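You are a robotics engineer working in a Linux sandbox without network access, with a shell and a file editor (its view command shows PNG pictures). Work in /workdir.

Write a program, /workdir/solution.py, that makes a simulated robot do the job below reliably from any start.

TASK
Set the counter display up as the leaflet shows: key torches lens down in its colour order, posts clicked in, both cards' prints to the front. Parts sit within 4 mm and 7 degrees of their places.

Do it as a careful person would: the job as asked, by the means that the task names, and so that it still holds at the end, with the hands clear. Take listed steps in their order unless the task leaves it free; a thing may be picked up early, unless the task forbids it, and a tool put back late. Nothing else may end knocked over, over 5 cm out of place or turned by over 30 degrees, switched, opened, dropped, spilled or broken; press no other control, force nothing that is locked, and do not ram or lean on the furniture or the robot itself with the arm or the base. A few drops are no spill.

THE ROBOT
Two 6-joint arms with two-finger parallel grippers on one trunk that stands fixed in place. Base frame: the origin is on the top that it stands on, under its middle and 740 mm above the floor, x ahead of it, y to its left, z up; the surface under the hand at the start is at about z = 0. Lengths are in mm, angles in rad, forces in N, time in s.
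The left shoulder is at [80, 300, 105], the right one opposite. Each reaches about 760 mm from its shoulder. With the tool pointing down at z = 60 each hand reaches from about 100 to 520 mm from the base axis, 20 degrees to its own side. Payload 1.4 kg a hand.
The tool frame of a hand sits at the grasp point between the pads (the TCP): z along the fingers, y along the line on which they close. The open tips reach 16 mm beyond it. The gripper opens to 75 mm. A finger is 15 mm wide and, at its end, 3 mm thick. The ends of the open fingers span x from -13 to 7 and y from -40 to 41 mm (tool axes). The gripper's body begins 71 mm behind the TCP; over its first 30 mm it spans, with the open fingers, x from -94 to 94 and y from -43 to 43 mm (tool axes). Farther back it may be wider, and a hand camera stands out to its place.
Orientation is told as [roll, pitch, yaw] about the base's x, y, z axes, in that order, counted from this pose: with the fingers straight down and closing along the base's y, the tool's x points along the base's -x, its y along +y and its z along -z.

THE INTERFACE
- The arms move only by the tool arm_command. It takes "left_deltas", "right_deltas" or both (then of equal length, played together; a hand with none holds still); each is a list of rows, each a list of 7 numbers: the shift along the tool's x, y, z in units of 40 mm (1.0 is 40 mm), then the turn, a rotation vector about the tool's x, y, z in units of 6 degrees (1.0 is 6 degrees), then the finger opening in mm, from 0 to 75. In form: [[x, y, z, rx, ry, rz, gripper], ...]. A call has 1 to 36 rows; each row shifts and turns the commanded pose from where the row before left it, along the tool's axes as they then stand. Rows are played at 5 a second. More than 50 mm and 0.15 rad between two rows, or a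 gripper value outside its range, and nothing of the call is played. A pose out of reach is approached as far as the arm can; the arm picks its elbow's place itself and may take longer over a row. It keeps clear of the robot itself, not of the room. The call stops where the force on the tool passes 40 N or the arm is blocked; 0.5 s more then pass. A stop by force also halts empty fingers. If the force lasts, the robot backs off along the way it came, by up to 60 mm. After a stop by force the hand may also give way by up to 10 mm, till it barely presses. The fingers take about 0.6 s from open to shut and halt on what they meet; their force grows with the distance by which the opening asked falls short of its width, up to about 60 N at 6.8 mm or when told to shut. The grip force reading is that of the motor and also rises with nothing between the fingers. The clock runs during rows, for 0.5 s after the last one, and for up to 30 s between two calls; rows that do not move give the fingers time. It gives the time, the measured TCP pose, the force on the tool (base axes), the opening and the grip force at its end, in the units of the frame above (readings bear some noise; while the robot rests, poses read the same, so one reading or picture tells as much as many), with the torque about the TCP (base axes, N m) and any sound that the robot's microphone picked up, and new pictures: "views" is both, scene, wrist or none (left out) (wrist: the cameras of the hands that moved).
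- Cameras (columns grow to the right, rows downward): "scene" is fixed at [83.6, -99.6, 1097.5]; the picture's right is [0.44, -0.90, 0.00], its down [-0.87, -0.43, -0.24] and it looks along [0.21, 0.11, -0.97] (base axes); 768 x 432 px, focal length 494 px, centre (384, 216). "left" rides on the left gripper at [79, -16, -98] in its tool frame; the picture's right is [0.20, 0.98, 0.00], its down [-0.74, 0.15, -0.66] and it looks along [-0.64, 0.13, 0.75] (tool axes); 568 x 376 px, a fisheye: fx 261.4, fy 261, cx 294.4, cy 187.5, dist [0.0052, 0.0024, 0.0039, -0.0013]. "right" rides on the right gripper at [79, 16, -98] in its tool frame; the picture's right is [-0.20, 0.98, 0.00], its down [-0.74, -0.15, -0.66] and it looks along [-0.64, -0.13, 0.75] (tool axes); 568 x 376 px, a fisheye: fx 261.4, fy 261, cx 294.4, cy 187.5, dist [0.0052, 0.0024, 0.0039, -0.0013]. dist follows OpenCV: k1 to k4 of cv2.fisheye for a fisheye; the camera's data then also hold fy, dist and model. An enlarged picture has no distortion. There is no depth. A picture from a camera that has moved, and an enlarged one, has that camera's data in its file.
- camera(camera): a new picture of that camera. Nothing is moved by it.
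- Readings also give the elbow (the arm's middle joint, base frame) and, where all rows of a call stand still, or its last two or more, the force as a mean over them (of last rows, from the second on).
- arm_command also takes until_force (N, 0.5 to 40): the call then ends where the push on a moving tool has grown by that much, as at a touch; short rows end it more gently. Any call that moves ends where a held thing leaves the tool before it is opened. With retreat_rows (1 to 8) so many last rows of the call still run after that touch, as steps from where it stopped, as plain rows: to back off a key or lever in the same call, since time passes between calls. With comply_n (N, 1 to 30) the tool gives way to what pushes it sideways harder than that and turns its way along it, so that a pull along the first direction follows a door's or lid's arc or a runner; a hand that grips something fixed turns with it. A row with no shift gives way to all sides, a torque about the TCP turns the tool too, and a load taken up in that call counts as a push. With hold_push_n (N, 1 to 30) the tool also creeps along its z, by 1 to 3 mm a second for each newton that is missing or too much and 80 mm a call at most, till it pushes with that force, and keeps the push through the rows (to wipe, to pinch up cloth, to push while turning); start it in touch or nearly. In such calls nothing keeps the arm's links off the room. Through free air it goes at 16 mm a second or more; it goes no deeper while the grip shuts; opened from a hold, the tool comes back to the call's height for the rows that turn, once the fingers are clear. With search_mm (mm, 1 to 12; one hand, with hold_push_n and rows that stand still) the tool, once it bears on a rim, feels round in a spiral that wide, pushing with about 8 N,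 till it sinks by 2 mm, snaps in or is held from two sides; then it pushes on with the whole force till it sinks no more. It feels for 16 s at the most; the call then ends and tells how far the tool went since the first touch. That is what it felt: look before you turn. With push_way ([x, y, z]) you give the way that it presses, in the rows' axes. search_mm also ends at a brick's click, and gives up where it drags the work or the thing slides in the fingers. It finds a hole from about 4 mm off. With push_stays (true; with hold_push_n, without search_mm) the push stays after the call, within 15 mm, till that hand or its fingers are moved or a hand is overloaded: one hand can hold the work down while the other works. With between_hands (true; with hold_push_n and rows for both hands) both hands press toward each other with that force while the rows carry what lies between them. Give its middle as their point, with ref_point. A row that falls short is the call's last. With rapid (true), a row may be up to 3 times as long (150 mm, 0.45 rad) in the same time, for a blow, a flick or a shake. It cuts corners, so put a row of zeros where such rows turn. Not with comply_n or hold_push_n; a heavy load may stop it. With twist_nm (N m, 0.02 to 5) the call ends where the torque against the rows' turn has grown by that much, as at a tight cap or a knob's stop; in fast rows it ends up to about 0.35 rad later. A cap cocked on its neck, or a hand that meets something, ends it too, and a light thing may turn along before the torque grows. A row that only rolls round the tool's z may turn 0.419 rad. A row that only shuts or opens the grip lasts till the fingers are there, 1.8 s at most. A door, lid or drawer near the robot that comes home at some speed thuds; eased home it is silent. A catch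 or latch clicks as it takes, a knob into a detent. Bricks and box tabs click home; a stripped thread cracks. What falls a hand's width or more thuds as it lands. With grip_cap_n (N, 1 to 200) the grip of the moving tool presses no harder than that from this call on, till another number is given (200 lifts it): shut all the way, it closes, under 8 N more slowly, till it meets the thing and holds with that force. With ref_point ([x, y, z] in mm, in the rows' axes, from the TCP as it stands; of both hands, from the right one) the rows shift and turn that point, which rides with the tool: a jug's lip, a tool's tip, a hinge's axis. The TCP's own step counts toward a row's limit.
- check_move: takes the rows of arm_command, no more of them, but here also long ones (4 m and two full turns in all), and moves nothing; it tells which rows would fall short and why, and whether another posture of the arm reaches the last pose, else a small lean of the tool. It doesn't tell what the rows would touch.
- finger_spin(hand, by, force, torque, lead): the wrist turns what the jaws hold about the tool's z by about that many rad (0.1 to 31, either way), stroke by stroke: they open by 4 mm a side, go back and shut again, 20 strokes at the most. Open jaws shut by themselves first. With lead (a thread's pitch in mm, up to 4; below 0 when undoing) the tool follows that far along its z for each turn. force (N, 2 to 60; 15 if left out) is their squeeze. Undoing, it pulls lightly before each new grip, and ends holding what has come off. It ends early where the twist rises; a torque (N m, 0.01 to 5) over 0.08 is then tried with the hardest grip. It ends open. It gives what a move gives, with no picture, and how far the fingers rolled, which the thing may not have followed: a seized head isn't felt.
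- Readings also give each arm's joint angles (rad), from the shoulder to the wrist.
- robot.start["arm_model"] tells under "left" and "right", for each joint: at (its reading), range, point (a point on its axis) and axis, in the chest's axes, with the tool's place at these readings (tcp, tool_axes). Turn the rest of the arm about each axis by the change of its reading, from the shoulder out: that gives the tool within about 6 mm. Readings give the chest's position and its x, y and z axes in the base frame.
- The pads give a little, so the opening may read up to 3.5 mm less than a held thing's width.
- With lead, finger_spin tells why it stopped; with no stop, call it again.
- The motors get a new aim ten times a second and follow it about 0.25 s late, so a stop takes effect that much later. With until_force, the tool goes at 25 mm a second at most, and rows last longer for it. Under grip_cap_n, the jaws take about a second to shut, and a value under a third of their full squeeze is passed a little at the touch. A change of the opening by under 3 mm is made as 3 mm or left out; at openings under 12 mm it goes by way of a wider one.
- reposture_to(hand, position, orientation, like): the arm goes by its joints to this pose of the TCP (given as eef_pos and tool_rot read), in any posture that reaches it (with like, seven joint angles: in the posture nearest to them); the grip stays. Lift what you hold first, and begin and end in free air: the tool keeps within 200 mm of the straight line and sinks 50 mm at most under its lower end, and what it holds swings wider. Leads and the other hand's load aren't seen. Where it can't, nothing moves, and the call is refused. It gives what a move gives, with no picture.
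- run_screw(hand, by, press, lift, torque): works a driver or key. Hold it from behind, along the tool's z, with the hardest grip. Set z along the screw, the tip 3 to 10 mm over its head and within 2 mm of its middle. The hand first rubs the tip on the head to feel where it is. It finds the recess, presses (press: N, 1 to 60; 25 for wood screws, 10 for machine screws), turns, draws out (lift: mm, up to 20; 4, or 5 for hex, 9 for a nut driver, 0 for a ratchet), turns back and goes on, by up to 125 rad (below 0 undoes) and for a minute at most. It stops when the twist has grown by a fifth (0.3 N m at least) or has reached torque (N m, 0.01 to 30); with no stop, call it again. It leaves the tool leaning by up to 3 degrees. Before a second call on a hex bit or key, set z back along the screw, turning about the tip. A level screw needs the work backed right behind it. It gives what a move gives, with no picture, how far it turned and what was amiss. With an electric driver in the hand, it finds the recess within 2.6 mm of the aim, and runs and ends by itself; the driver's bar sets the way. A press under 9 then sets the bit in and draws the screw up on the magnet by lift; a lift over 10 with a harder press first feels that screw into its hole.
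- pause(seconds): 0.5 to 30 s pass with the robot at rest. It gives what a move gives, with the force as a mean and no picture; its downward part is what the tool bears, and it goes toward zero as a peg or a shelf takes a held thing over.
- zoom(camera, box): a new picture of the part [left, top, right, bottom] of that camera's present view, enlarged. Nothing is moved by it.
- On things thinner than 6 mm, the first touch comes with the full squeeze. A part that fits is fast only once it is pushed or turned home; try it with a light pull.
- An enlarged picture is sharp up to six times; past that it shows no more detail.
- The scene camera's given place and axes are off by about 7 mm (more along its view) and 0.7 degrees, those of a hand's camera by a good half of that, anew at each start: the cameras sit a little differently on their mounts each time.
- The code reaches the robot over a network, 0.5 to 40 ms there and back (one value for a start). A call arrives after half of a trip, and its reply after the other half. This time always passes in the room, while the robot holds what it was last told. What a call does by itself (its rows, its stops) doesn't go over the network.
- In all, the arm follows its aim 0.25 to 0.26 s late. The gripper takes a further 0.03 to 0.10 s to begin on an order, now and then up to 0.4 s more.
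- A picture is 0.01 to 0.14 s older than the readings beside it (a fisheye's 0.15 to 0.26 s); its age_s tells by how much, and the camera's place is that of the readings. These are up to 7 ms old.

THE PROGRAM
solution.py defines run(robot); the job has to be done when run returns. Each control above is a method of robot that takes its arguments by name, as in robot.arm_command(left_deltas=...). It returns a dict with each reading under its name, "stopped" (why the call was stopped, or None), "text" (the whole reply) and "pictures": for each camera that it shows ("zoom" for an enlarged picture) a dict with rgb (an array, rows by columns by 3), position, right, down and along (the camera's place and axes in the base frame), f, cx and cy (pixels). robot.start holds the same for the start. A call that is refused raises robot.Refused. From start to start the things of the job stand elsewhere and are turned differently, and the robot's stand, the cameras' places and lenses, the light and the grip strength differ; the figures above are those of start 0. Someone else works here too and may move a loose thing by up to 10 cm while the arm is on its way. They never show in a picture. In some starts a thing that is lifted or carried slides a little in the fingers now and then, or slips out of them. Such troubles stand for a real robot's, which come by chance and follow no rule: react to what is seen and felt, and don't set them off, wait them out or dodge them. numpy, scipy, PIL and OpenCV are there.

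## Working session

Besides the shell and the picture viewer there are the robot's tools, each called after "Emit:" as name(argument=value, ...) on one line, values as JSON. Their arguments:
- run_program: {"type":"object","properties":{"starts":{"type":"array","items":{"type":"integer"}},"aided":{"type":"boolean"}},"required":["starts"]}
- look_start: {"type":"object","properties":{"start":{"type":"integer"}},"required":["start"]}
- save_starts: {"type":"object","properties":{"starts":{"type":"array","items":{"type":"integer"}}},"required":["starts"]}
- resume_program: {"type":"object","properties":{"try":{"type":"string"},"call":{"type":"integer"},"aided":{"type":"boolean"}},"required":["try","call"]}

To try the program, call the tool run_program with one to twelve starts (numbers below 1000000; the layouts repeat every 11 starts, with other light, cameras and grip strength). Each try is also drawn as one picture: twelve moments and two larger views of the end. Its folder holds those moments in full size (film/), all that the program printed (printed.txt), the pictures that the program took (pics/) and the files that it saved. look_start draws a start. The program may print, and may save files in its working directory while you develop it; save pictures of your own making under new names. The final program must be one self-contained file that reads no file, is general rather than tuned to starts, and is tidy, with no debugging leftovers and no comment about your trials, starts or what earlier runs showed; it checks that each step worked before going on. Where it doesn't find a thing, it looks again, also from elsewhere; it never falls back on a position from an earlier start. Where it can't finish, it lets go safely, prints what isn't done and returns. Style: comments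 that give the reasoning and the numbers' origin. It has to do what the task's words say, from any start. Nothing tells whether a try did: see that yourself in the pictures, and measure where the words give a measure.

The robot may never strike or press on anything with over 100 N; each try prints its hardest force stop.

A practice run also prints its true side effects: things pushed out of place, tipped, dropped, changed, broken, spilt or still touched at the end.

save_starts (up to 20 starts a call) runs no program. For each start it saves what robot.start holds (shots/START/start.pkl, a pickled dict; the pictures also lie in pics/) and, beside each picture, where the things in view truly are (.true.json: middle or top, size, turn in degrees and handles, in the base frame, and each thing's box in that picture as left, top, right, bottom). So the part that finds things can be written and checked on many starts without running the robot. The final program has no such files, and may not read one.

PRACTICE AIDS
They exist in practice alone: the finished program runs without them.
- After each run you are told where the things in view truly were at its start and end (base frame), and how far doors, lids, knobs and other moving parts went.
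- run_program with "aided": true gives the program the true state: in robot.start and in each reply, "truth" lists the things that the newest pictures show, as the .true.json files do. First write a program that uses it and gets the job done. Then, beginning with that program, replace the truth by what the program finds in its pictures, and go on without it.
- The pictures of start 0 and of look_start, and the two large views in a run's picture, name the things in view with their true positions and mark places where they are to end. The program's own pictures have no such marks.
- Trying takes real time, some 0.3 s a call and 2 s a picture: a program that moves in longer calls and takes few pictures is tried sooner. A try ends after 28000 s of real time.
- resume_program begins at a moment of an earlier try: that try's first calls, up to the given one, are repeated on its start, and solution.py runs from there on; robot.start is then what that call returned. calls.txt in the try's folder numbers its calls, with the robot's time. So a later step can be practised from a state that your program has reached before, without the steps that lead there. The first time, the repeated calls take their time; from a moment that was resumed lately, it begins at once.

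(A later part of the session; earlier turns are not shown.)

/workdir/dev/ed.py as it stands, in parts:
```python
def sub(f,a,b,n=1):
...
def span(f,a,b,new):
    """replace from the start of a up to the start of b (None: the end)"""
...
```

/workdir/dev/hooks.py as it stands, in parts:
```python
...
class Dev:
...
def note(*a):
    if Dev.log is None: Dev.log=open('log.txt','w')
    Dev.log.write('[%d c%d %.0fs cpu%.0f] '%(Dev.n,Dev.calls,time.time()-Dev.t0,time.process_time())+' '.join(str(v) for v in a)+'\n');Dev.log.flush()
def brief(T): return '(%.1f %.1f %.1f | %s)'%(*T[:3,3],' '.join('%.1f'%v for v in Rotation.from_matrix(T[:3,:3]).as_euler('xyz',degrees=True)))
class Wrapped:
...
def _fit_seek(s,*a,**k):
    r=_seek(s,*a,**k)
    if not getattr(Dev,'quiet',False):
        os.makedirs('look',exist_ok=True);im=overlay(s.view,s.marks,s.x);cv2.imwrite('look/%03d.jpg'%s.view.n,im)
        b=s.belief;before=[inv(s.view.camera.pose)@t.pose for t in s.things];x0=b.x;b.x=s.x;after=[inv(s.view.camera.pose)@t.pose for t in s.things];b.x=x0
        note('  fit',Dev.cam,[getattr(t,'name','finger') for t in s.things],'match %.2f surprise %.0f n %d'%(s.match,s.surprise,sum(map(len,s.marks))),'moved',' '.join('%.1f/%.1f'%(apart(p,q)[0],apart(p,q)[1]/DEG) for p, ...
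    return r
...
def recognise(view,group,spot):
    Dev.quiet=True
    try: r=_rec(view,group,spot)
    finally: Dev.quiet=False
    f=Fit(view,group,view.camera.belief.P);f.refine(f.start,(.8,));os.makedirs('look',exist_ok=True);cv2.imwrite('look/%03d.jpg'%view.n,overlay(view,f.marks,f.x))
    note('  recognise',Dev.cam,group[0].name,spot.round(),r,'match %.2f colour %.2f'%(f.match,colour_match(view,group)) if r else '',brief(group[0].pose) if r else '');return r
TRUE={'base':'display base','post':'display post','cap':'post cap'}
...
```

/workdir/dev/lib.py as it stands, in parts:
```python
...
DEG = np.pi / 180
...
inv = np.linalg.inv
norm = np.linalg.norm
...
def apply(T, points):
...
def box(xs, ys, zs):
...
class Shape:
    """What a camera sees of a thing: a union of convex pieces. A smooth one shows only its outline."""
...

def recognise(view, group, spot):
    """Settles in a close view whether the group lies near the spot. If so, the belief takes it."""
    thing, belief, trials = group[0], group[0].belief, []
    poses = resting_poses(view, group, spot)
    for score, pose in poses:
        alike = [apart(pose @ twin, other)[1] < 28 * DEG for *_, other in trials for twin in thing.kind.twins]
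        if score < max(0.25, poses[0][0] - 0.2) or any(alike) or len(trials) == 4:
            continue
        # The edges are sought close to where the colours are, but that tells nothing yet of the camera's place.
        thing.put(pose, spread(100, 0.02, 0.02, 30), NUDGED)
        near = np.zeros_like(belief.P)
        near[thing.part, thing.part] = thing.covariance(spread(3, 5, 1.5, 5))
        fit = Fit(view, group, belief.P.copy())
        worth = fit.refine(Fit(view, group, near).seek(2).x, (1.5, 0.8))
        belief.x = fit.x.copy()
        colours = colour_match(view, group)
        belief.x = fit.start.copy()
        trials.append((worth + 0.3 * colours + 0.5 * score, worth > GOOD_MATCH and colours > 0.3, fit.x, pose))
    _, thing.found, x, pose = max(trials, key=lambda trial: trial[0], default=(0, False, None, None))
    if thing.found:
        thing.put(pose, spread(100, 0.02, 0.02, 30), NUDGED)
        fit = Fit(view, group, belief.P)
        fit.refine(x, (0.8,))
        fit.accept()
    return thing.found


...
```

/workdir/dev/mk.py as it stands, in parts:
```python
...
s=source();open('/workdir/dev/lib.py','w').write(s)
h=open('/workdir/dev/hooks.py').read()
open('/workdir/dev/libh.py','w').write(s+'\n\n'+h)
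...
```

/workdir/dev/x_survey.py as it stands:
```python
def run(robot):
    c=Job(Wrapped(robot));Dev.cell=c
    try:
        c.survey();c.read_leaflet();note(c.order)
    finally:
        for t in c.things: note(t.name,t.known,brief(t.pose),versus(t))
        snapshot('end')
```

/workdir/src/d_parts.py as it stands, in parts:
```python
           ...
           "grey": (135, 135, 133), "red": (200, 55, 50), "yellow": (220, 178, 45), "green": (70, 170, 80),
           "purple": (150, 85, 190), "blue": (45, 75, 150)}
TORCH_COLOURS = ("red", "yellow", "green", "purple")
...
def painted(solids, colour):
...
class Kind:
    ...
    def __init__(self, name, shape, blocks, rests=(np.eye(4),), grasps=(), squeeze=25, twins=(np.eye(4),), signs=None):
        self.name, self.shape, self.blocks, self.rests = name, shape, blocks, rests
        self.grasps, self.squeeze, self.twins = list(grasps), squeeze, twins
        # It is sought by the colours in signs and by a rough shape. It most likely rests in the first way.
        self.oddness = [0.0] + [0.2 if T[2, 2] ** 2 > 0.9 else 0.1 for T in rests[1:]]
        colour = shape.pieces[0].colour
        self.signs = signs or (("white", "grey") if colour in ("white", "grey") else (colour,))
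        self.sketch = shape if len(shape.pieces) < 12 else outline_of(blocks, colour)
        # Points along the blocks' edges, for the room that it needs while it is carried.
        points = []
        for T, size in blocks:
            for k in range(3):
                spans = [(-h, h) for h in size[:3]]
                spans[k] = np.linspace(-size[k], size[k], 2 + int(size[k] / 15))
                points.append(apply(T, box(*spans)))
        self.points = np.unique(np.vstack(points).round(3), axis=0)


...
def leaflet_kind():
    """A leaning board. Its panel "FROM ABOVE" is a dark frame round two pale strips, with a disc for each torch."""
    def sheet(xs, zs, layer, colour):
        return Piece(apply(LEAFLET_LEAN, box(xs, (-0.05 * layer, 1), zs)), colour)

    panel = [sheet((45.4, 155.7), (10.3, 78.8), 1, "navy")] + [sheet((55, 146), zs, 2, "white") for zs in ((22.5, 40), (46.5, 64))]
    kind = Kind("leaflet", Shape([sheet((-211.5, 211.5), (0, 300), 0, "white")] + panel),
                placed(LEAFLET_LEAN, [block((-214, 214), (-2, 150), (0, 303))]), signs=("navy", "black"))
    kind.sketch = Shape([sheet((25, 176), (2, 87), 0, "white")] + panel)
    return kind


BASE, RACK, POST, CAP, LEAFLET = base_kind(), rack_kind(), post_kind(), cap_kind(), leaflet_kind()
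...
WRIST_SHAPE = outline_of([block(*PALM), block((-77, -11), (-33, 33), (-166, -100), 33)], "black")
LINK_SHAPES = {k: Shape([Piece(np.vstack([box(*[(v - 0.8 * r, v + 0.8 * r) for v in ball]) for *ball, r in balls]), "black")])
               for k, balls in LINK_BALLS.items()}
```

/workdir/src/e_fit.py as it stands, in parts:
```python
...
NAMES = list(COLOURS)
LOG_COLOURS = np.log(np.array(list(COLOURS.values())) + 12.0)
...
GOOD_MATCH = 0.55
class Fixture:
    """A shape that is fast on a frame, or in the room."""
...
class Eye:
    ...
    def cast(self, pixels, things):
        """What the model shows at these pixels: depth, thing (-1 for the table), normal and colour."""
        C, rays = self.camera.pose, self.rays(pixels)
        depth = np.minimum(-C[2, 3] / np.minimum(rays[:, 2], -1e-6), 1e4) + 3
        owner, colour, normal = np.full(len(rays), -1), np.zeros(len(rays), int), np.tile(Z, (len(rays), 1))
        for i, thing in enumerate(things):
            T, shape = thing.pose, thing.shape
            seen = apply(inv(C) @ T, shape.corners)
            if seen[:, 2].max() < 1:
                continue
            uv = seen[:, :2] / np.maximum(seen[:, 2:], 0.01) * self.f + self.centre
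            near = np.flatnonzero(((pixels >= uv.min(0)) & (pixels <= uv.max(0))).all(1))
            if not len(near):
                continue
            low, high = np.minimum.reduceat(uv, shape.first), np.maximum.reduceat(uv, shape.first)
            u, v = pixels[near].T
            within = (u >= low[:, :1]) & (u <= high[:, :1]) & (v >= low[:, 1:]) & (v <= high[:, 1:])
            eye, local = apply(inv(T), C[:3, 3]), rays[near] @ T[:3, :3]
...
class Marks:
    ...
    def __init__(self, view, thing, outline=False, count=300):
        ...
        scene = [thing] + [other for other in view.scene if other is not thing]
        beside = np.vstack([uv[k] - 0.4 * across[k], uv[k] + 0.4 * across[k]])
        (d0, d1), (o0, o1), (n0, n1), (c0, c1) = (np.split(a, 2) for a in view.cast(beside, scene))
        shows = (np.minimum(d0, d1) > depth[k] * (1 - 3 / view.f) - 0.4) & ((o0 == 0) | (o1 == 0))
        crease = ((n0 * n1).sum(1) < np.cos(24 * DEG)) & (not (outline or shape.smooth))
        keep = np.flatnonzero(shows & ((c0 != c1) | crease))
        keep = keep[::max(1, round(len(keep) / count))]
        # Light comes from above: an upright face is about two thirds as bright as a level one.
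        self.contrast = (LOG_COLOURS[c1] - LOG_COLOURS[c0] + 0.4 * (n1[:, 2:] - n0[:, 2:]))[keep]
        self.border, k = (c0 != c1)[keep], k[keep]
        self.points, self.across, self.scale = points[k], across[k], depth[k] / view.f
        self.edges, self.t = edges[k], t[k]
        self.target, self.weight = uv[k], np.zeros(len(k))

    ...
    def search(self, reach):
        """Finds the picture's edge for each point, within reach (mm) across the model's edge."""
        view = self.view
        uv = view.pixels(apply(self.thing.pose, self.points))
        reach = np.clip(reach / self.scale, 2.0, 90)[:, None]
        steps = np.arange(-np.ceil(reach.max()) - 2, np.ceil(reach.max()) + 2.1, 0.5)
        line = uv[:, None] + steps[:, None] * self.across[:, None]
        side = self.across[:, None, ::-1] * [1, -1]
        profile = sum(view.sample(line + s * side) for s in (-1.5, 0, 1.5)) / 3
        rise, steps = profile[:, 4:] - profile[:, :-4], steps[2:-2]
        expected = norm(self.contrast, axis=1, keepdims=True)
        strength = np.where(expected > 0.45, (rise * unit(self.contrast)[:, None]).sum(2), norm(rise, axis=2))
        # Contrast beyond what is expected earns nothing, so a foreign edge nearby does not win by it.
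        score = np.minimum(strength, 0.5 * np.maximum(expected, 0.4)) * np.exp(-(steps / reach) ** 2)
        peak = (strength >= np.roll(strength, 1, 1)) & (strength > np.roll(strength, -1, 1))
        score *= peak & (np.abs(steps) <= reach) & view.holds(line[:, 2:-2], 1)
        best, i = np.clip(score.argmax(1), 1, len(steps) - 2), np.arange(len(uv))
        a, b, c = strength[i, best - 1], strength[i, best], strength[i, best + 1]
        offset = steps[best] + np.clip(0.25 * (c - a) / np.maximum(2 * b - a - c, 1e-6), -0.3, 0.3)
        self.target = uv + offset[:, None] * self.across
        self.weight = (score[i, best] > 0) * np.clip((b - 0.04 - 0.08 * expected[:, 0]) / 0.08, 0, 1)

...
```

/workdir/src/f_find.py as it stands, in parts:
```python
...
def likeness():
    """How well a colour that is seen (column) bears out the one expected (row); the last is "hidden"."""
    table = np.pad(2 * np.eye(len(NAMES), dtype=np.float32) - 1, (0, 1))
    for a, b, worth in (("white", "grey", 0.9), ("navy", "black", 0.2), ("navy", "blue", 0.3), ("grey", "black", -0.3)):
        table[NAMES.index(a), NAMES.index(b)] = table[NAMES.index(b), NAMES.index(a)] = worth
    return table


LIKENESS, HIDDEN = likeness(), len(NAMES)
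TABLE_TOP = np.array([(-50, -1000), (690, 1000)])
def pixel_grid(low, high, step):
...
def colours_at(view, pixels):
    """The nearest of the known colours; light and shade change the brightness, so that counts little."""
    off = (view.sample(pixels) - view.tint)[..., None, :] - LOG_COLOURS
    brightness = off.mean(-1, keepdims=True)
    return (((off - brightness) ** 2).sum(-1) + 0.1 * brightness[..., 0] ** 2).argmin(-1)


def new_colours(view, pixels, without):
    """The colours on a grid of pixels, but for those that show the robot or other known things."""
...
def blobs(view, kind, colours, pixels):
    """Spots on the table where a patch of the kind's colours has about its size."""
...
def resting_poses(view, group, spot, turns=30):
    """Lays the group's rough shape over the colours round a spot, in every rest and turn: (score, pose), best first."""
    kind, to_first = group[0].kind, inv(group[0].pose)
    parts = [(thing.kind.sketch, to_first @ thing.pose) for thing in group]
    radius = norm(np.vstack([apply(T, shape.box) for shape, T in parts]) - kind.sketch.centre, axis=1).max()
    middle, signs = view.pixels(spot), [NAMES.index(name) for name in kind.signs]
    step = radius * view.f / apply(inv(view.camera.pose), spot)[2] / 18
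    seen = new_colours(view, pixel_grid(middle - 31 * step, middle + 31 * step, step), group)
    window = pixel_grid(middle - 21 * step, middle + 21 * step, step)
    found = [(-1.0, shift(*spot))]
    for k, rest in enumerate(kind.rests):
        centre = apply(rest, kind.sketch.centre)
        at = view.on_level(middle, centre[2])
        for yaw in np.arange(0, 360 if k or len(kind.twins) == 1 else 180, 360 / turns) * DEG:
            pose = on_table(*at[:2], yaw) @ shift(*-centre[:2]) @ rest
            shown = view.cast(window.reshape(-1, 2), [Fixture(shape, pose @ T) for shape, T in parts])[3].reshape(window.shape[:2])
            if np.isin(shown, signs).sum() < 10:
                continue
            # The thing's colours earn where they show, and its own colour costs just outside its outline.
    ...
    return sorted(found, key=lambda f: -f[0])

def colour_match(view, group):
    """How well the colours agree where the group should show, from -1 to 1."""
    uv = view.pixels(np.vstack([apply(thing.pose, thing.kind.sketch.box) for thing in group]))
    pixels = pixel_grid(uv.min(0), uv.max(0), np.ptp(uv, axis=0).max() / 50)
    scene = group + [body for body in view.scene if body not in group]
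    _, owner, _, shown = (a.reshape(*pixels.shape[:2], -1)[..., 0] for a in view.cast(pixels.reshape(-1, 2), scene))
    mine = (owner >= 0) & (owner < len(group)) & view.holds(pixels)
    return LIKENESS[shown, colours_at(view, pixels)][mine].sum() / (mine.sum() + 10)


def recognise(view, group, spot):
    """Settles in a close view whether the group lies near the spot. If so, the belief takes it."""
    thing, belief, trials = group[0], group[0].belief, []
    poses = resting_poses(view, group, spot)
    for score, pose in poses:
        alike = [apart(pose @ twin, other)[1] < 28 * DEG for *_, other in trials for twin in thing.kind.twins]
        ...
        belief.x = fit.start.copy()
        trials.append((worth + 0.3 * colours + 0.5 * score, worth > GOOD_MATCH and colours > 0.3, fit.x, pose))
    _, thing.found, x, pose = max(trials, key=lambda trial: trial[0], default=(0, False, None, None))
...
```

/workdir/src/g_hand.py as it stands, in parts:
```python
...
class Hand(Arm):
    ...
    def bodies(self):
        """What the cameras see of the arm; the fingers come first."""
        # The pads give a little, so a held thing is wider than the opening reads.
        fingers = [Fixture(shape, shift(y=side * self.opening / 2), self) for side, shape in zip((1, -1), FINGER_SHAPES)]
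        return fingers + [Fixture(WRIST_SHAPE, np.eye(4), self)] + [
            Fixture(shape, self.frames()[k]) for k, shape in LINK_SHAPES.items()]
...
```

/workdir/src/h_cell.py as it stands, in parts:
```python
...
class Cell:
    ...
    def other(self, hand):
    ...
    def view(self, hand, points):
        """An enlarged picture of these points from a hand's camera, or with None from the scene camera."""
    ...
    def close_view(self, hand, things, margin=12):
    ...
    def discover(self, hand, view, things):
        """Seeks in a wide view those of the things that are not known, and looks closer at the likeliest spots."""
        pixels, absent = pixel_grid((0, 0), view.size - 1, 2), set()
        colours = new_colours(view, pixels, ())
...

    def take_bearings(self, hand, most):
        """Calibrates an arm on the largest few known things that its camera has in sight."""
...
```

Emit:
run_program(starts=[0,9], aided=true)

```text
start 0: the program crashed; ended at 113 s after 104 calls; force stops 0; side effects: none; picture: runs/012_start0/film.png
truly, at the start (base frame, mm): display base middle [355.0, -84.0, 15.0], turned 93.0 degrees; low step middle [602.0, -240.0, 12.0], turned 94.0 degrees; key torch middle [373.0, 182.0, 11.0], turned 66.0 degrees; key torch middle [186.0, 28.0, 11.0], turned 61.0 degrees; key torch middle [480.0, 201.0, 11.0], turned 98.0 degrees; key torch middle [259.0, 244.0, 11.0], turned 87.0 degrees; tall step middle [206.0, -347.0, 24.0], turned -81.0 degrees; key torch middle [262.0, 103.0, 11.0], turned 89.0 degrees; key torch middle [394.0, 289.0, 11.0], turned 69.0 degrees; key torch middle [233.0, 332.0, 11.0], turned 88.0 degrees; key torch middle [408.0, 95.0, 11.0], turned 95.0 degrees; post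 cap middle [479.0, -34.0, 8.0], turned -23.0 degrees; post cap middle [181.0, 134.0, 8.0], turned -72.0 degrees; header card middle [466.0, -356.0, 36.0], turned -82.0 degrees; price card middle [415.0, -363.0, 23.0], turned -82.0 degrees; display post middle [401.0, -264.0, 84.0], turned -82.0 degrees
truly, at the end (base frame, mm): display base middle [355.0, -84.0, 15.0], turned 93.0 degrees; low step middle [602.0, -240.0, 12.0], turned 94.0 degrees; key torch middle [373.0, 182.0, 11.0], turned 66.0 degrees; key torch middle [186.0, 28.0, 11.0], turned 61.0 degrees; key torch middle [480.0, 201.0, 11.0], turned 98.0 degrees; key torch middle [259.0, 244.0, 11.0], turned 87.0 degrees; tall step middle [206.0, -347.0, 24.0], turned -81.0 degrees; key torch middle [262.0, 103.0, 11.0], turned 89.0 degrees; key torch middle [394.0, 289.0, 11.0], turned 69.0 degrees; key torch middle [233.0, 332.0, 11.0], turned 88.0 degrees; key torch middle [408.0, 95.0, 11.0], turned 95.0 degrees; post cap middle [479.0, -34.0, 8.0], turned -23.0 degrees; post cap middle [181.0, 134.0, 8.0], turned -72.0 degrees; header card middle [466.0, -356.0, 36.0], turned -82.0 degrees; price card middle [415.0, -363.0, 23.0], turned -82.0 degrees; display post middle [401.0, -264.0, 84.0], turned -82.0 degrees
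Traceback (most recent call last):
  File "solution.py", line 1633, in run
    c.survey();c.read_leaflet();note(c.order)
               ~~~~~~~~~~~~~~^^
  File "solution.py", line 1558, in read_leaflet
    hand, _ = self.move_to_see(self.hands.values(), points, np.ones(8), (200, 450), self.leaflet.pose[:3, :3] @ (0, 0.7, -0.7))
              ~~~~~~~~~~~~~~~~^^^^^^^^^^^^^^^^^^^^^^^^^^^^^^^^^^^^^^^^^^^^^^^^^^^^^^^^^^^^^^^^^^^^^^^^^^^^^^^^^^^^^^^^^^^^^^^^^
  File "solution.py", line 1459, in move_to_see
    raise NoWay("no free place to look from")
<run_path>.NoWay: no free place to look from

start 9: the program crashed; ended at 107 s after 102 calls; force stops 0; side effects: none; picture: runs/012_start9/film.png
truly, at the start (base frame, mm): display base middle [385.0, 217.0, 15.0], turned -85.0 degrees; low step middle [140.0, 146.0, 12.0], turned -152.0 degrees; key torch middle [380.0, 482.0, 11.0], turned 66.0 degrees; key torch middle [240.0, 392.0, 11.0], turned 104.0 degrees; key torch middle [409.0, 624.0, 11.0], turned 107.0 degrees; key torch middle [277.0, 543.0, 11.0], turned 80.0 degrees; tall step middle [239.0, -143.0, 24.0], turned -40.0 degrees; key torch middle [238.0, 472.0, 11.0], turned 96.0 degrees; key torch middle [380.0, 548.0, 11.0], turned 79.0 degrees; key torch middle [309.0, 652.0, 11.0], turned 91.0 degrees; key torch middle [363.0, 409.0, 11.0], turned 86.0 degrees; post cap middle [209.0, 313.0, 8.0], turned 92.0 degrees; post cap middle [220.0, 607.0, 8.0], turned 128.0 degrees; header card middle [521.0, -47.0, 36.0], turned -70.0 degrees; price card middle [472.0, -65.0, 23.0], turned -70.0 degrees; display post middle [437.0, 29.0, 84.0], turned -70.0 degrees
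truly, at the end (base frame, mm): display base middle [385.0, 217.0, 15.0], turned -85.0 degrees; low step middle [140.0, 146.0, 12.0], turned -152.0 degrees; key torch middle [380.0, 482.0, 11.0], turned 66.0 degrees; key torch middle [240.0, 392.0, 11.0], turned 104.0 degrees; key torch middle [409.0, 624.0, 11.0], turned 107.0 degrees; key torch middle [277.0, 543.0, 11.0], turned 80.0 degrees; tall step middle [239.0, -143.0, 24.0], turned -40.0 degrees; key torch middle [238.0, 472.0, 11.0], turned 96.0 degrees; key torch middle [380.0, 548.0, 11.0], turned 79.0 degrees; key torch middle [309.0, 652.0, 11.0], turned 91.0 degrees; key torch middle [363.0, 409.0, 11.0], turned 86.0 degrees; post cap middle [209.0, 313.0, 8.0], turned 92.0 degrees; post cap middle [220.0, 607.0, 8.0], turned 128.0 degrees; header card middle [521.0, -47.0, 36.0], turned -70.0 degrees; price card middle [472.0, -65.0, 23.0], turned -70.0 degrees; display post middle [437.0, 29.0, 84.0], turned -70.0 degrees
Traceback (most recent call last):
  File "solution.py", line 1633, in run
    c.survey();c.read_leaflet();note(c.order)
    ~~~~~~~~^^
  File "solution.py", line 1537, in survey
    self.search(loose)
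    ~~~~~~~~~~~^^^^^^^
  File "solution.py", line 1513, in search
    raise Trouble("not found: " + ", ".join(thing.name for thing in things if not thing.known))
<run_path>.Trouble: not found: leaflet, yellow torch
```

```bash
cd /workdir; cut -c1-150 runs/012_start0/log.txt | sed 's/recognise/rec/; s/cpu[0-9]*//' | awk 'NR<=95'
```

```text
[1 c3 3s ]   fit left ['finger', 'finger'] match 0.79 surprise 2 n 843 moved 5.8/0.3 5.5/0.3
[2 c7 6s ]   fit right ['finger', 'finger'] match 0.79 surprise 2 n 840 moved 4.0/0.4 4.0/0.4
[4 c10 11s ]   rec scene rack [ 435. -354.   13.] True match 0.71 colour 0.61 (408.1 -357.8 0.0 | -0.0 -0.0 -82.6)
[5 c11 13s ]   rec scene base [355. -79.  15.] True match 0.84 colour 0.97 (351.8 -78.9 -0.0 | 0.0 -0.0 92.3)
[6 c12 15s ]   rec scene tall step [ 589. -236.   24.] True match 0.54 colour 0.50 (585.7 -233.1 -0.0 | 0.0 -0.0 93.3)
[7 c13 17s ]   rec scene low step [ 204. -337.   12.] False  
[8 c14 19s ]   rec scene low step [639. -38.  12.] False  
[9 c15 21s ]   rec scene red torch [236. 340.  11.] True match 0.83 colour 0.86 (201.7 335.3 12.6 | 101.4 -74.7 88.2)
[10 c16 23s ]   rec scene yellow torch [184.  33.  11.] True match 0.77 colour 0.74 (153.9 45.0 12.6 | 101.4 -74.7 60.4)
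[11 c17 25s ]   rec scene green torch [479. 208.  11.] True match 0.70 colour 0.83 (450.7 197.9 12.6 | 101.4 -74.7 98.3)
[12 c18 27s ]   rec scene purple torch [261. 252.  11.] True match 0.65 colour 0.74 (227.7 247.7 12.6 | 101.4 -74.7 87.1)
[13 c19 29s ]   rec scene red torch [374. 188.  11.] True match 0.86 colour 0.80 (342.4 196.3 12.6 | 101.4 -74.7 66.5)
[14 c20 31s ]   rec scene yellow torch [406. 101.  11.] True match 0.83 colour 0.56 (376.5 93.5 12.6 | 101.4 -74.7 95.5)
[15 c21 32s ]   rec scene green torch [260. 110.  11.] True match 0.74 colour 0.87 (229.8 105.9 12.6 | 101.4 -74.7 89.6)
[16 c22 34s ]   rec scene purple torch [395. 297.  11.] True match 0.57 colour 0.71 (363.5 302.8 12.6 | 101.4 -74.7 69.9)
[17 c23 37s ]   rec scene cap [477. -28.   8.] True match 0.82 colour 0.99 (476.6 -27.6 0.0 | 0.0 -0.0 156.7)
[18 c24 39s ]   rec scene cap [-29. -11.   8.] False  
[19 c25 40s ]   rec scene cap [675. -95.  10.] False  
[21 c27 44s ]   rec scene low step [ 306. -738.   12.] False  
[22 c28 46s ]   rec scene low step [269. 808.  12.] False  
[23 c29 48s ]   rec scene cap [180. 143.   8.] True match 0.76 colour 0.36 (179.7 143.1 0.0 | 0.0 0.0 107.8)
[25 c31 51s ]   rec scene leaflet [637.  -4.  38.] False  
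[26 c32 52s ]   rec scene leaflet [717. -52.  38.] False  
[27 c33 54s ]   rec scene low step [274. 811.  12.] False  
[28 c35 58s ]   fit right ['base'] match 0.84 surprise 1 n 298 moved 15.1/3.1
[29 c36 59s ]   fit right ['yellow torch'] match 0.58 surprise 2 n 196 moved 2.6/2.0
[31 c38 62s ]   rec right leaflet [ 790. 2308.   38.] False  
[32 c39 64s ]   rec right leaflet [999. 300.  38.] False  
[33 c41 67s ]   fit left ['red torch'] match 0.85 surprise 1 n 271 moved 12.8/2.4
[34 c42 68s ]   fit left ['purple torch'] match 0.52 surprise 0 n 341 moved 1.6/0.9
[36 c45 74s ]   fit right ['rack', 'post', 'post', 'header card', 'price card'] match 0.81 surprise 2 n 1478 moved 3.5/0.2 3.4/0.1 3.5/0.1 3.5/0.
[37 c46 75s ]   fit right ['tall step'] match 0.10 surprise 5 n 207 moved 9.1/0.1
[39 c48 78s ]   rec right leaflet [828. -86.  38.] False  
[40 c49 79s ]   rec right leaflet [ 341. -716.   38.] False  
[41 c50 81s ]   rec right low step [ 207. -350.   12.] False  
[42 c51 83s ]   rec right low step [ 332. -818.   12.] False  
[43 c53 87s ]   fit left ['green torch'] match 0.75 surprise 1 n 255 moved 6.1/0.3
[44 c54 88s ]   fit left ['purple torch'] match 0.57 surprise 1 n 394 moved 2.9/0.2
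[46 c56 91s ]   rec left leaflet [ 811. -104.   38.] False  
[47 c57 94s ]   rec left low step [859. -77.  12.] False  
[49 c60 99s ]   rec left low step [ 224. -406.   12.] False  
[51 c62 102s ]   rec scene low step [ 206. -343.   12.] True match 0.57 colour 0.56 (205.8 -349.9 0.0 | -0.0 -0.0 98.9)
[54 c65 107s ]   rec scene leaflet [632.  -1.  38.] False  
[55 c66 108s ]   rec scene leaflet [705. -62.  38.] False  
[57 c70 120s ]   fit right ['purple torch'] match 0.64 surprise 2 n 317 moved 9.8/0.9
[58 c71 121s ]   fit right ['red torch'] match 0.73 surprise 1 n 248 moved 3.0/0.4
[60 c73 124s ]   rec right leaflet [586. 953.  38.] False  
[61 c75 127s ]   fit left ['purple torch'] match 0.63 surprise 1 n 330 moved 5.6/0.9
[63 c77 129s ]   rec left leaflet [563. 871.  38.] False  
[64 c79 133s ]   fit right ['base'] match 0.84 surprise 1 n 261 moved 2.1/0.3
[65 c80 134s ]   fit right ['low step'] match 0.32 surprise 5 n 336 moved 9.0/0.6
[67 c82 137s ]   rec right leaflet [699.   3.  38.] False  
[68 c84 141s ]   fit right ['purple torch'] match 0.51 surprise 0 n 308 moved 1.9/0.1
[69 c85 142s ]   fit right ['red torch'] match 0.66 surprise 0 n 295 moved 1.1/0.6
[71 c87 144s ]   rec right leaflet [540. 180.  38.] True match 0.97 colour 0.76 (573.6 44.1 0.0 | -0.0 0.0 90.5)
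[72 c89 151s ]   fit left ['base'] match 0.81 surprise 0 n 364 moved 1.4/0.2
[73 c90 152s ]   fit left ['yellow torch'] match 0.80 surprise 0 n 413 moved 0.9/0.6
[74 c91 153s ]   fit left ['green torch'] match 0.77 surprise 0 n 394 moved 1.6/0.8
[75 c93 155s ]   fit right ['yellow torch'] match 0.67 surprise 0 n 239 moved 1.1/0.7
[76 c94 157s ]   fit right ['green torch'] match 0.78 surprise 0 n 323 moved 1.8/0.5
[77 c95 158s ]   fit right ['purple torch'] match 0.60 surprise 1 n 325 moved 2.8/0.1
[78 c97 160s ]   fit left ['base'] match 0.92 surprise 1 n 252 moved 3.8/0.5
[79 c98 161s ]   fit left ['yellow torch'] match 0.84 surprise 0 n 399 moved 0.4/0.7
[80 c99 162s ]   fit left ['green torch'] match 0.74 surprise 0 n 389 moved 0.5/0.1
[81 c101 165s ]   fit right ['yellow torch'] match 0.69 surprise 1 n 226 moved 3.3/1.0
[82 c102 167s ]   fit right ['green torch'] match 0.74 surprise 1 n 250 moved 3.7/1.3
[83 c103 168s ]   fit right ['yellow torch'] match 0.70 surprise 1 n 306 moved 2.7/0.2
[84 c104 169s ]   fit scene ['leaflet'] match 0.20 surprise 3 n 292 moved 129.0/1.4
[84 c104 169s ] leaflet True (575.6 44.2 0.0 | -0.0 0.0 90.8) 
[84 c104 169s ] rack True (407.8 -362.2 0.0 | 0.0 0.0 -82.7) 
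[84 c104 169s ] base True (352.0 -83.0 0.0 | 0.0 -0.0 92.1) vs truth [-3.  1.  0.] yaw -0.9 tilt 0
[84 c104 169s ] tall step True (585.4 -238.0 -0.0 | 0.0 -0.0 93.1) vs truth [379.4 109.   -0.5] yaw 174.1 tilt 0
[84 c104 169s ] low step True (203.3 -349.4 0.0 | -0.0 0.0 99.0) vs truth [-398.7 -109.4   -0.5] yaw 5.0 tilt 0
[84 c104 169s ] red torch True (202.2 331.0 12.6 | 101.4 -74.7 88.2) vs truth [0.  3.8 0. ]
[84 c104 169s ] yellow torch True (154.2 39.7 12.6 | 101.4 -74.7 61.0) vs truth [-2.2  1.9  0. ]
[84 c104 169s ] green torch True (451.3 192.2 12.6 | 101.4 -74.7 98.2) vs truth [0.8 1.2 0. ]
[84 c104 169s ] purple torch True (228.1 241.1 12.6 | 101.5 -74.7 87.1) vs truth [-0.   1.3  0. ]
[84 c104 169s ] red torch True (342.4 190.6 12.6 | 101.4 -74.7 66.4) vs truth [-0.3  1.5  0. ]
[84 c104 169s ] yellow torch True (375.6 87.2 12.6 | 101.4 -74.7 95.5) vs truth [-2.5  0.8  0. ]
[84 c104 169s ] green torch True (229.6 97.2 12.6 | 101.4 -74.7 91.1) vs truth [-1.9  0.5  0. ]
[84 c104 169s ] purple torch True (363.2 296.1 12.6 | 101.4 -74.7 69.7) vs truth [-0.1  1.9  0. ]
[84 c104 169s ] cap True (475.7 -34.3 0.0 | 0.0 -0.0 156.6) vs truth [-3.3 -0.3  0. ] yaw 179.6 tilt 0
[84 c104 169s ] cap True (179.3 136.7 0.0 | 0.0 0.0 107.7) vs truth [-1.7  2.7  0. ] yaw 179.7 tilt 0
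[84 c104 169s ] post True (395.1 -263.0 6.0 | -0.0 -0.0 -82.7) vs truth [-5.8  1.  -0.5] yaw -0.7 tilt 0
[84 c104 169s ] post True (420.4 -461.2 6.0 | 0.1 0.3 -82.7) vs truth [  19.3 -197.6   -0.5] yaw -0.7 tilt 0
[84 c104 169s ] header card True (459.3 -355.5 6.0 | 0.1 -0.0 -82.7) vs truth [-6.8  0.5 -0. ] yaw -0.7 tilt 0
[84 c104 169s ] price card True (407.9 -362.2 6.0 | -0.1 0.0 -82.7) vs truth [-7.1  0.8  0. ] yaw -0.7 tilt 0
```

```bash
cd /workdir; python3 dev/tile.py 4 400 runs/012_start0/look/{034,068,029,016,006,051,036,025}.jpg
```

```text
(no output)
```

View /workdir/dev/v.png

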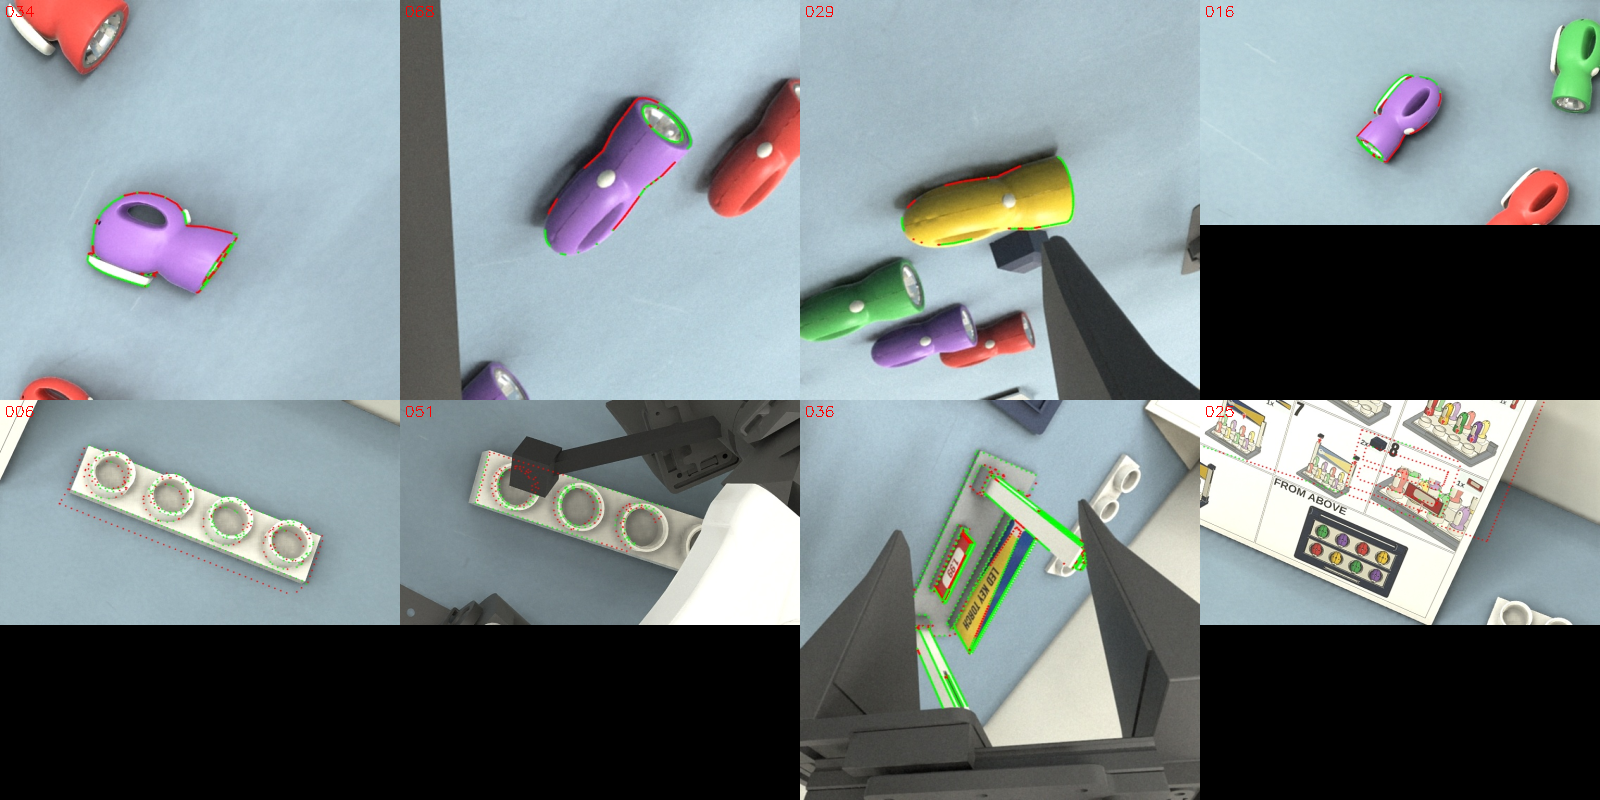

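```bash
cd /workdir; python3 - <<'E'
import sys;sys.path.insert(0,'dev')
from ed import *
sub('src/e_fit.py','''        self.contrast = (LOG_COLOURS[c1] - LOG_COLOURS[c0] + 0.4 * (n1[:, 2:] - n0[:, 2:]))[keep]
        self.border, k = (c0 != c1)[keep], k[keep]
        self.points, self.across, self.scale = points[k], across[k], depth[k] / view.f
        self.edges, self.t = edges[k], t[k]
''','''        contrast, k = (LOG_COLOURS[c1] - LOG_COLOURS[c0] + 0.4 * (n1[:, 2:] - n0[:, 2:]))[keep], k[keep]
        # Shadows upset the brightness, so it is left aside where the hue changes enough.
        brightness = contrast.mean(1, keepdims=True)
        hue = contrast - brightness
        self.contrast = hue + brightness / (1 + (norm(hue, axis=1, keepdims=True) / 0.35) ** 4)
        self.hued = norm(hue, axis=1, keepdims=True) > 0.3
        self.points, self.across, self.scale = points[k], across[k], depth[k] / view.f
''')
sub('src/e_fit.py','np.where(expected > 0.45, ','np.where((expected > 0.45) | self.hued, ')
sub('src/d_parts.py','"purple": (150, 85, 190)','"purple": (150, 95, 190)')
sub('src/d_parts.py','''        self.oddness = [0.0] + [0.2 if T[2, 2] ** 2 > 0.9 else 0.1 for T in rests[1:]]
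''','''        self.oddness = [0.0] + [0.2 if T[2, 2] ** 2 > 0.9 else 0.1 for T in rests[1:]]
        self.yaws = (0, 360)
''')
sub('src/d_parts.py','''    kind.sketch = Shape([sheet((25, 176), (2, 87), 0, "white")] + panel)
''','''    kind.sketch = Shape([sheet((33, 168), (2, 86), 0, "white")] + panel)
    kind.yaws = (-130, -49)  # it faces the robot
''')
sub('src/d_parts.py','''[sheet((55, 146), zs, 2, "white") for zs in ((22.5, 40), (46.5, 64))]''','''[sheet((55, 146), zs, 2, "print") for zs in ((22.5, 40), (46.5, 64))]''')
sub('src/d_parts.py','"blue": (45, 75, 150)}','"blue": (45, 75, 150), "print": (175, 172, 160)}')
sub('src/f_find.py','''        table[NAMES.index(a), NAMES.index(b)] = table[NAMES.index(b), NAMES.index(a)] = worth
''','''        table[NAMES.index(a), NAMES.index(b)] = table[NAMES.index(b), NAMES.index(a)] = worth
    # "print" stands for a busy drawing, which may show any colour but the table's.
    table[NAMES.index("print"), 1:-1] = 0.6
    table[NAMES.index("print"), [NAMES.index("navy"), NAMES.index("black")]] = 0
''')
sub('src/f_find.py','("navy", "black", 0.2)','("navy", "black", 0.5)')
sub('src/f_find.py','[..., None, :] - LOG_COLOURS\n','[..., None, :] - LOG_COLOURS[:NAMES.index("print")]\n')
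sub('src/f_find.py','''        for yaw in np.arange(0, 360 if k or len(kind.twins) == 1 else 180, 360 / turns) * DEG:''','''        for yaw in np.arange(*(kind.yaws if k or len(kind.twins) == 1 else (0, 180)), 360 / turns) * DEG:''')
span('src/f_find.py','def colour_match','def recognise','''def colour_match(view, group):
    """How well the colours agree where the group should show, from -1 to 1; less if most of it is hidden."""
    sketches = [Fixture(thing.kind.sketch, thing.pose) for thing in group]
    uv = view.pixels(np.vstack([apply(sketch.pose, sketch.shape.box) for sketch in sketches]))
    step = np.ptp(uv, axis=0).max() / 50
    pixels = pixel_grid(uv.min(0) - 4 * step, uv.max(0) + 4 * step, step)
    shown = view.cast(pixels.reshape(-1, 2), sketches)[3].reshape(pixels.shape[:2])
    seen = new_colours(view, pixels, group)
    spilt = np.isin(seen, [NAMES.index(name) for name in group[0].kind.signs]) & ndimage.binary_dilation(shown > 0, iterations=3)
    spilt &= ~ndimage.binary_dilation(shown > 0)
    inside = (shown > 0) & (seen != HIDDEN)
    return (LIKENESS[shown, seen][inside].sum() - 0.7 * spilt.sum()) / max(inside.sum(), 0.7 * (shown > 0).sum(), 1)


''')
sub('src/f_find.py','worth > GOOD_MATCH and colours > 0.3','min(worth, colours) > 0.4 and worth + colours > 1.3')
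span('src/h_cell.py','        pixels, absent = pixel_grid','    def take_bearings','''        pixels = pixel_grid((0, 0), view.size - 1, 2)
        colours = new_colours(view, pixels, ())
        missing = {thing.kind: thing for thing in things if not thing.known}
        spots = [(*resting_poses(view, self.group(thing), spot, 18)[0], kind)
                 for kind, thing in missing.items() for spot in blobs(view, kind, colours, pixels)[:8]]
        # The leaflet comes first, since its drawings resemble the parts; else the best match gets a spot.
        for score, pose, kind in sorted(spots, key=lambda spot: -spot[0] - (spot[2] is LEAFLET)):
            thing = next((thing for thing in things if thing.kind is kind and not thing.known), None)
            spot = apply(pose, kind.sketch.centre)
            known = [other for other in self.things if other.known]
            if thing is None or score < 0.25 or view.cast(view.pixels([spot]), known)[1][0] >= 0:
                continue
            group = self.group(thing)
            there = [Fixture(member.kind.sketch, pose @ inv(thing.pose) @ member.pose) for member in group]
            recognise(self.close_view(hand, there, 25), group, spot)

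''')
sub('src/g_hand.py','''        # The pads give a little, so a held thing is wider than the opening reads.
''','')
sub('src/g_hand.py','''        return fingers + [Fixture(WRIST_SHAPE, np.eye(4), self)] + [''','''        return fingers + [Fixture(shape, np.eye(4), self) for shape in (WRIST_SHAPE, CAMERA_SHAPES[self.side])] + [''')
sub('src/d_parts.py','LINK_SHAPES =','''CAMERA_SHAPES = {side: Shape(painted([box((68, 108), (y - 18, y + 18), (-132, -92)),
                                      np.vstack([box([75], (y - 9, y + 9), (-128, -108)), box([-15], (-9, 9), (-135, -110))])], "black"))
                 for side, y in (("left", -16), ("right", 16))}
LINK_SHAPES =''')
sub('src/e_fit.py','''            if seen[:, 2].max() < 1:
''','''            # A camera does not see its own housing.
            if seen[:, 2].max() < 1 or norm(seen, axis=1).min() < 30:
''')
sub('src/d_parts.py','box(*[(v - 0.8 * r, v + 0.8 * r)','box(*[(v - 0.9 * r, v + 0.9 * r)')
sub('dev/hooks.py',"note('  recognise',","note('  rec',")
sub('dev/hooks.py',"[%d c%d %.0fs cpu%.0f] '%(Dev.n,Dev.calls,time.time()-Dev.t0,time.process_time())","[%d c%d %.0fs] '%(Dev.n,Dev.calls,time.time()-Dev.t0)")
sub('dev/hooks.py',"[getattr(t,'name','finger') for t in s.things],","getattr(s.things[0],'name','finger')+'+'*(len(s.things)-1),")
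sub('dev/hooks.py',"for p,q in zip(before,after)))","for p,q in zip(before[:1],after)))")
sub('dev/hooks.py',"def brief(T): return '(%.1f %.1f %.1f | %s)'%(*T[:3,3],' '.join('%.1f'%v","def brief(T): return '(%.0f %.0f %.0f | %s)'%(*T[:3,3],' '.join('%.0f'%v")
E
python3 dev/mk.py dev/x_survey.py; cd tmp; python3 det.py ../runs/010_start10/snap/006.pkl ../runs/010_start9/snap/006.pkl ../runs/012_start0/snap/{003,020,024}.pkl| grep -v "vs truth"
```

```text
  rec scene leaflet [ 537. -105.   37.] True match 0.97 colour 0.56 (525 2 0 | -0 -0 -94)
  rec scene red torch [384. -16.  11.] True match 0.75 colour 0.71 (356 -12 13 | 101 -75 79)
  rec scene green torch [410. 153.  11.] True match 0.80 colour 0.69 (383 145 13 | 101 -75 101)
  rec scene purple torch [442.  61.  11.] True match 0.75 colour 0.63 (414 65 13 | 101 -75 78)
  rec scene base [ 333. -271.   15.] True match 0.78 colour 0.99 (337 -273 -0 | 0 -0 27)
  rec scene purple torch [283.  37.  11.] True match 0.79 colour 0.76 (255 41 13 | 101 -75 77)
  rec scene green torch [265. -28.  11.] True match 0.83 colour 0.86 (237 -20 13 | 101 -75 71)
  rec scene yellow torch [ 258. -105.   11.] True match 0.77 colour 0.67 (232 -94 13 | 101 -75 69)
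  rec scene yellow torch [ 397. -107.   11.] True match 0.73 colour 0.63 (368 -112 13 | 101 -75 90)
  rec scene tall step [ 565. -488.   24.] False  
  rec scene low step [ 359. -553.   12.] False  
  rec scene tall step [ 349. -544.   23.] False  
  rec scene low step [ 581. -485.   12.] False  
  rec scene red torch [283. 100.  31.] False  
  rec scene rack [ 576. -524.   13.] False  
../runs/010_start10/snap/006.pkl 10.710644721984863
leaflet 
['green', 'purple', 'red', 'yellow', 'red', 'yellow', 'green', 'purple']
  rec scene cap [201. 303.   8.] True match 0.87 colour 0.90 (204 308 -0 | -0 -0 92)
  rec scene base [378. 201.  15.] True match 0.82 colour 0.99 (383 210 0 | -0 0 -85)
  rec scene tall step [ 229. -153.   24.] True match 0.73 colour 0.91 (234 -148 0 | -0 0 139)
  rec scene cap [112. 805.   8.] False  
  rec scene cap [-5. 23.  8.] False  
  rec scene green torch [229. 463.  11.] False  
  rec scene low step [133. 140.  12.] True match 0.74 colour 0.86 (134 142 0 | 0 -0 28)
  rec scene cap [503.  -5.   8.] False  
  rec scene yellow torch [ 561. -103.   11.] False  
  rec scene red torch [369. 473.  11.] False  
  rec scene cap [369. 524.   8.] False  
  rec scene yellow torch [236. 384.  11.] False  
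../runs/010_start9/snap/006.pkl 7.562074899673462
  rec scene cap [474. -32.   8.] True match 0.68 colour 0.96 (476 -34 -0 | -0 -0 157)
  rec scene base [347. -84.  15.] True match 0.71 colour 0.98 (352 -83 -0 | 0 -0 92)
  rec scene green torch [479. 204.  11.] True match 0.78 colour 0.69 (451 190 13 | 101 -75 100)
  rec scene cap [-29. -15.   8.] False  
  rec scene red torch [232. 335.  11.] True match 0.71 colour 0.70 (202 328 13 | 101 -75 88)
  rec scene yellow torch [183.  30.  11.] True match 0.87 colour 0.61 (155 38 13 | 101 -75 61)
  rec scene low step [ 592. -240.   12.] True match 0.61 colour 0.94 (599 -241 0 | -0 0 93)
  rec scene red torch [372. 183.  11.] True match 0.76 colour 0.65 (342 189 13 | 101 -75 66)
  rec scene green torch [258. 105.  11.] True match 0.74 colour 0.74 (230 98 13 | 101 -75 90)
  rec scene purple torch [259. 247.  11.] False  
  rec scene tall step [ 422. -330.   24.] False  
  rec scene purple torch [392. 292.  11.] False  
  rec scene rack [ 435. -354.   13.] False  
  rec scene cap [ 671. -100.   10.] False  
  rec scene yellow torch [404.  96.  11.] False  
  rec scene tall step [ 199. -342.   24.] False  
  rec scene tall step [638. -40.  24.] False  
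  rec scene cap [178. 137.   8.] False  
  rec scene rack [596.  24.  13.] False  
../runs/012_start0/snap/003.pkl 14.213268756866455
  rec scene cap [476. -28.   8.] True match 0.66 colour 0.92 (477 -28 -0 | 0 -0 157)
  rec scene base [356. -76.  15.] True match 0.65 colour 0.99 (352 -77 0 | 0 0 92)
  rec scene low step [ 595. -235.   12.] True match 0.53 colour 0.93 (597 -234 0 | -0 0 93)
  rec scene cap [-30.  -9.   8.] False  
  rec scene red torch [234. 342.  11.] True match 0.78 colour 0.64 (201 337 13 | 101 -75 88)
  rec scene red torch [375. 188.  11.] True match 0.81 colour 0.63 (343 197 13 | 101 -75 65)
  rec scene green torch [482. 208.  11.] True match 0.75 colour 0.61 (451 199 13 | 101 -75 98)
  rec scene green torch [262. 112.  11.] True match 0.77 colour 0.69 (230 106 13 | 101 -75 89)
  rec scene tall step [ 413. -328.   24.] False  
  rec scene yellow torch [184.  35.  11.] True match 0.92 colour 0.55 (153 47 13 | 101 -75 60)
  rec scene purple torch [260. 253.  11.] False  
  rec scene cap [483. 795.   8.] False  
  rec scene tall step [ 307. -737.   24.] True match 0.74 colour 0.66 (303 -717 20 | 90 -0 -0)
  rec scene rack [ 439. -353.   13.] False  
  rec scene cap [180. 143.   8.] False  
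  rec scene purple torch [395. 297.  11.] False  
  rec scene yellow torch [407. 101.  31.] False  
../runs/012_start0/snap/020.pkl 12.517631769180298
  rec scene cap [477. -28.   8.] True match 0.68 colour 0.96 (477 -28 -0 | -0 -0 158)
  rec scene base [356. -76.  15.] True match 0.70 colour 0.98 (352 -77 0 | -0 -0 92)
  rec scene cap [476. 856.   8.] False  
  rec scene green torch [480. 210.  11.] True match 0.77 colour 0.69 (451 198 13 | 101 -75 99)
  rec scene yellow torch [185.  35.  11.] True match 0.88 colour 0.66 (154 46 13 | 101 -75 61)
  rec scene red torch [234. 343.  11.] True match 0.71 colour 0.72 (202 337 13 | 101 -75 88)
  rec scene red torch [374. 189.  11.] True match 0.75 colour 0.70 (342 197 13 | 101 -75 66)
  rec scene green torch [261. 113.  11.] True match 0.74 colour 0.76 (230 106 13 | 101 -75 90)
  rec scene low step [ 601. -232.   12.] True match 0.63 colour 0.94 (598 -234 0 | 0 -0 93)
  rec scene purple torch [260. 253.  11.] False  
  rec scene purple torch [396. 298.  11.] False  
  rec scene tall step [ 416. -318.   24.] False  
  rec scene yellow torch [406. 101.  11.] False  
  rec scene cap [180. 143.   8.] False  
  rec scene tall step [268. 791.  24.] False  
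  rec scene rack [ 438. -355.   13.] False  
../runs/012_start0/snap/024.pkl 10.55329418182373
```

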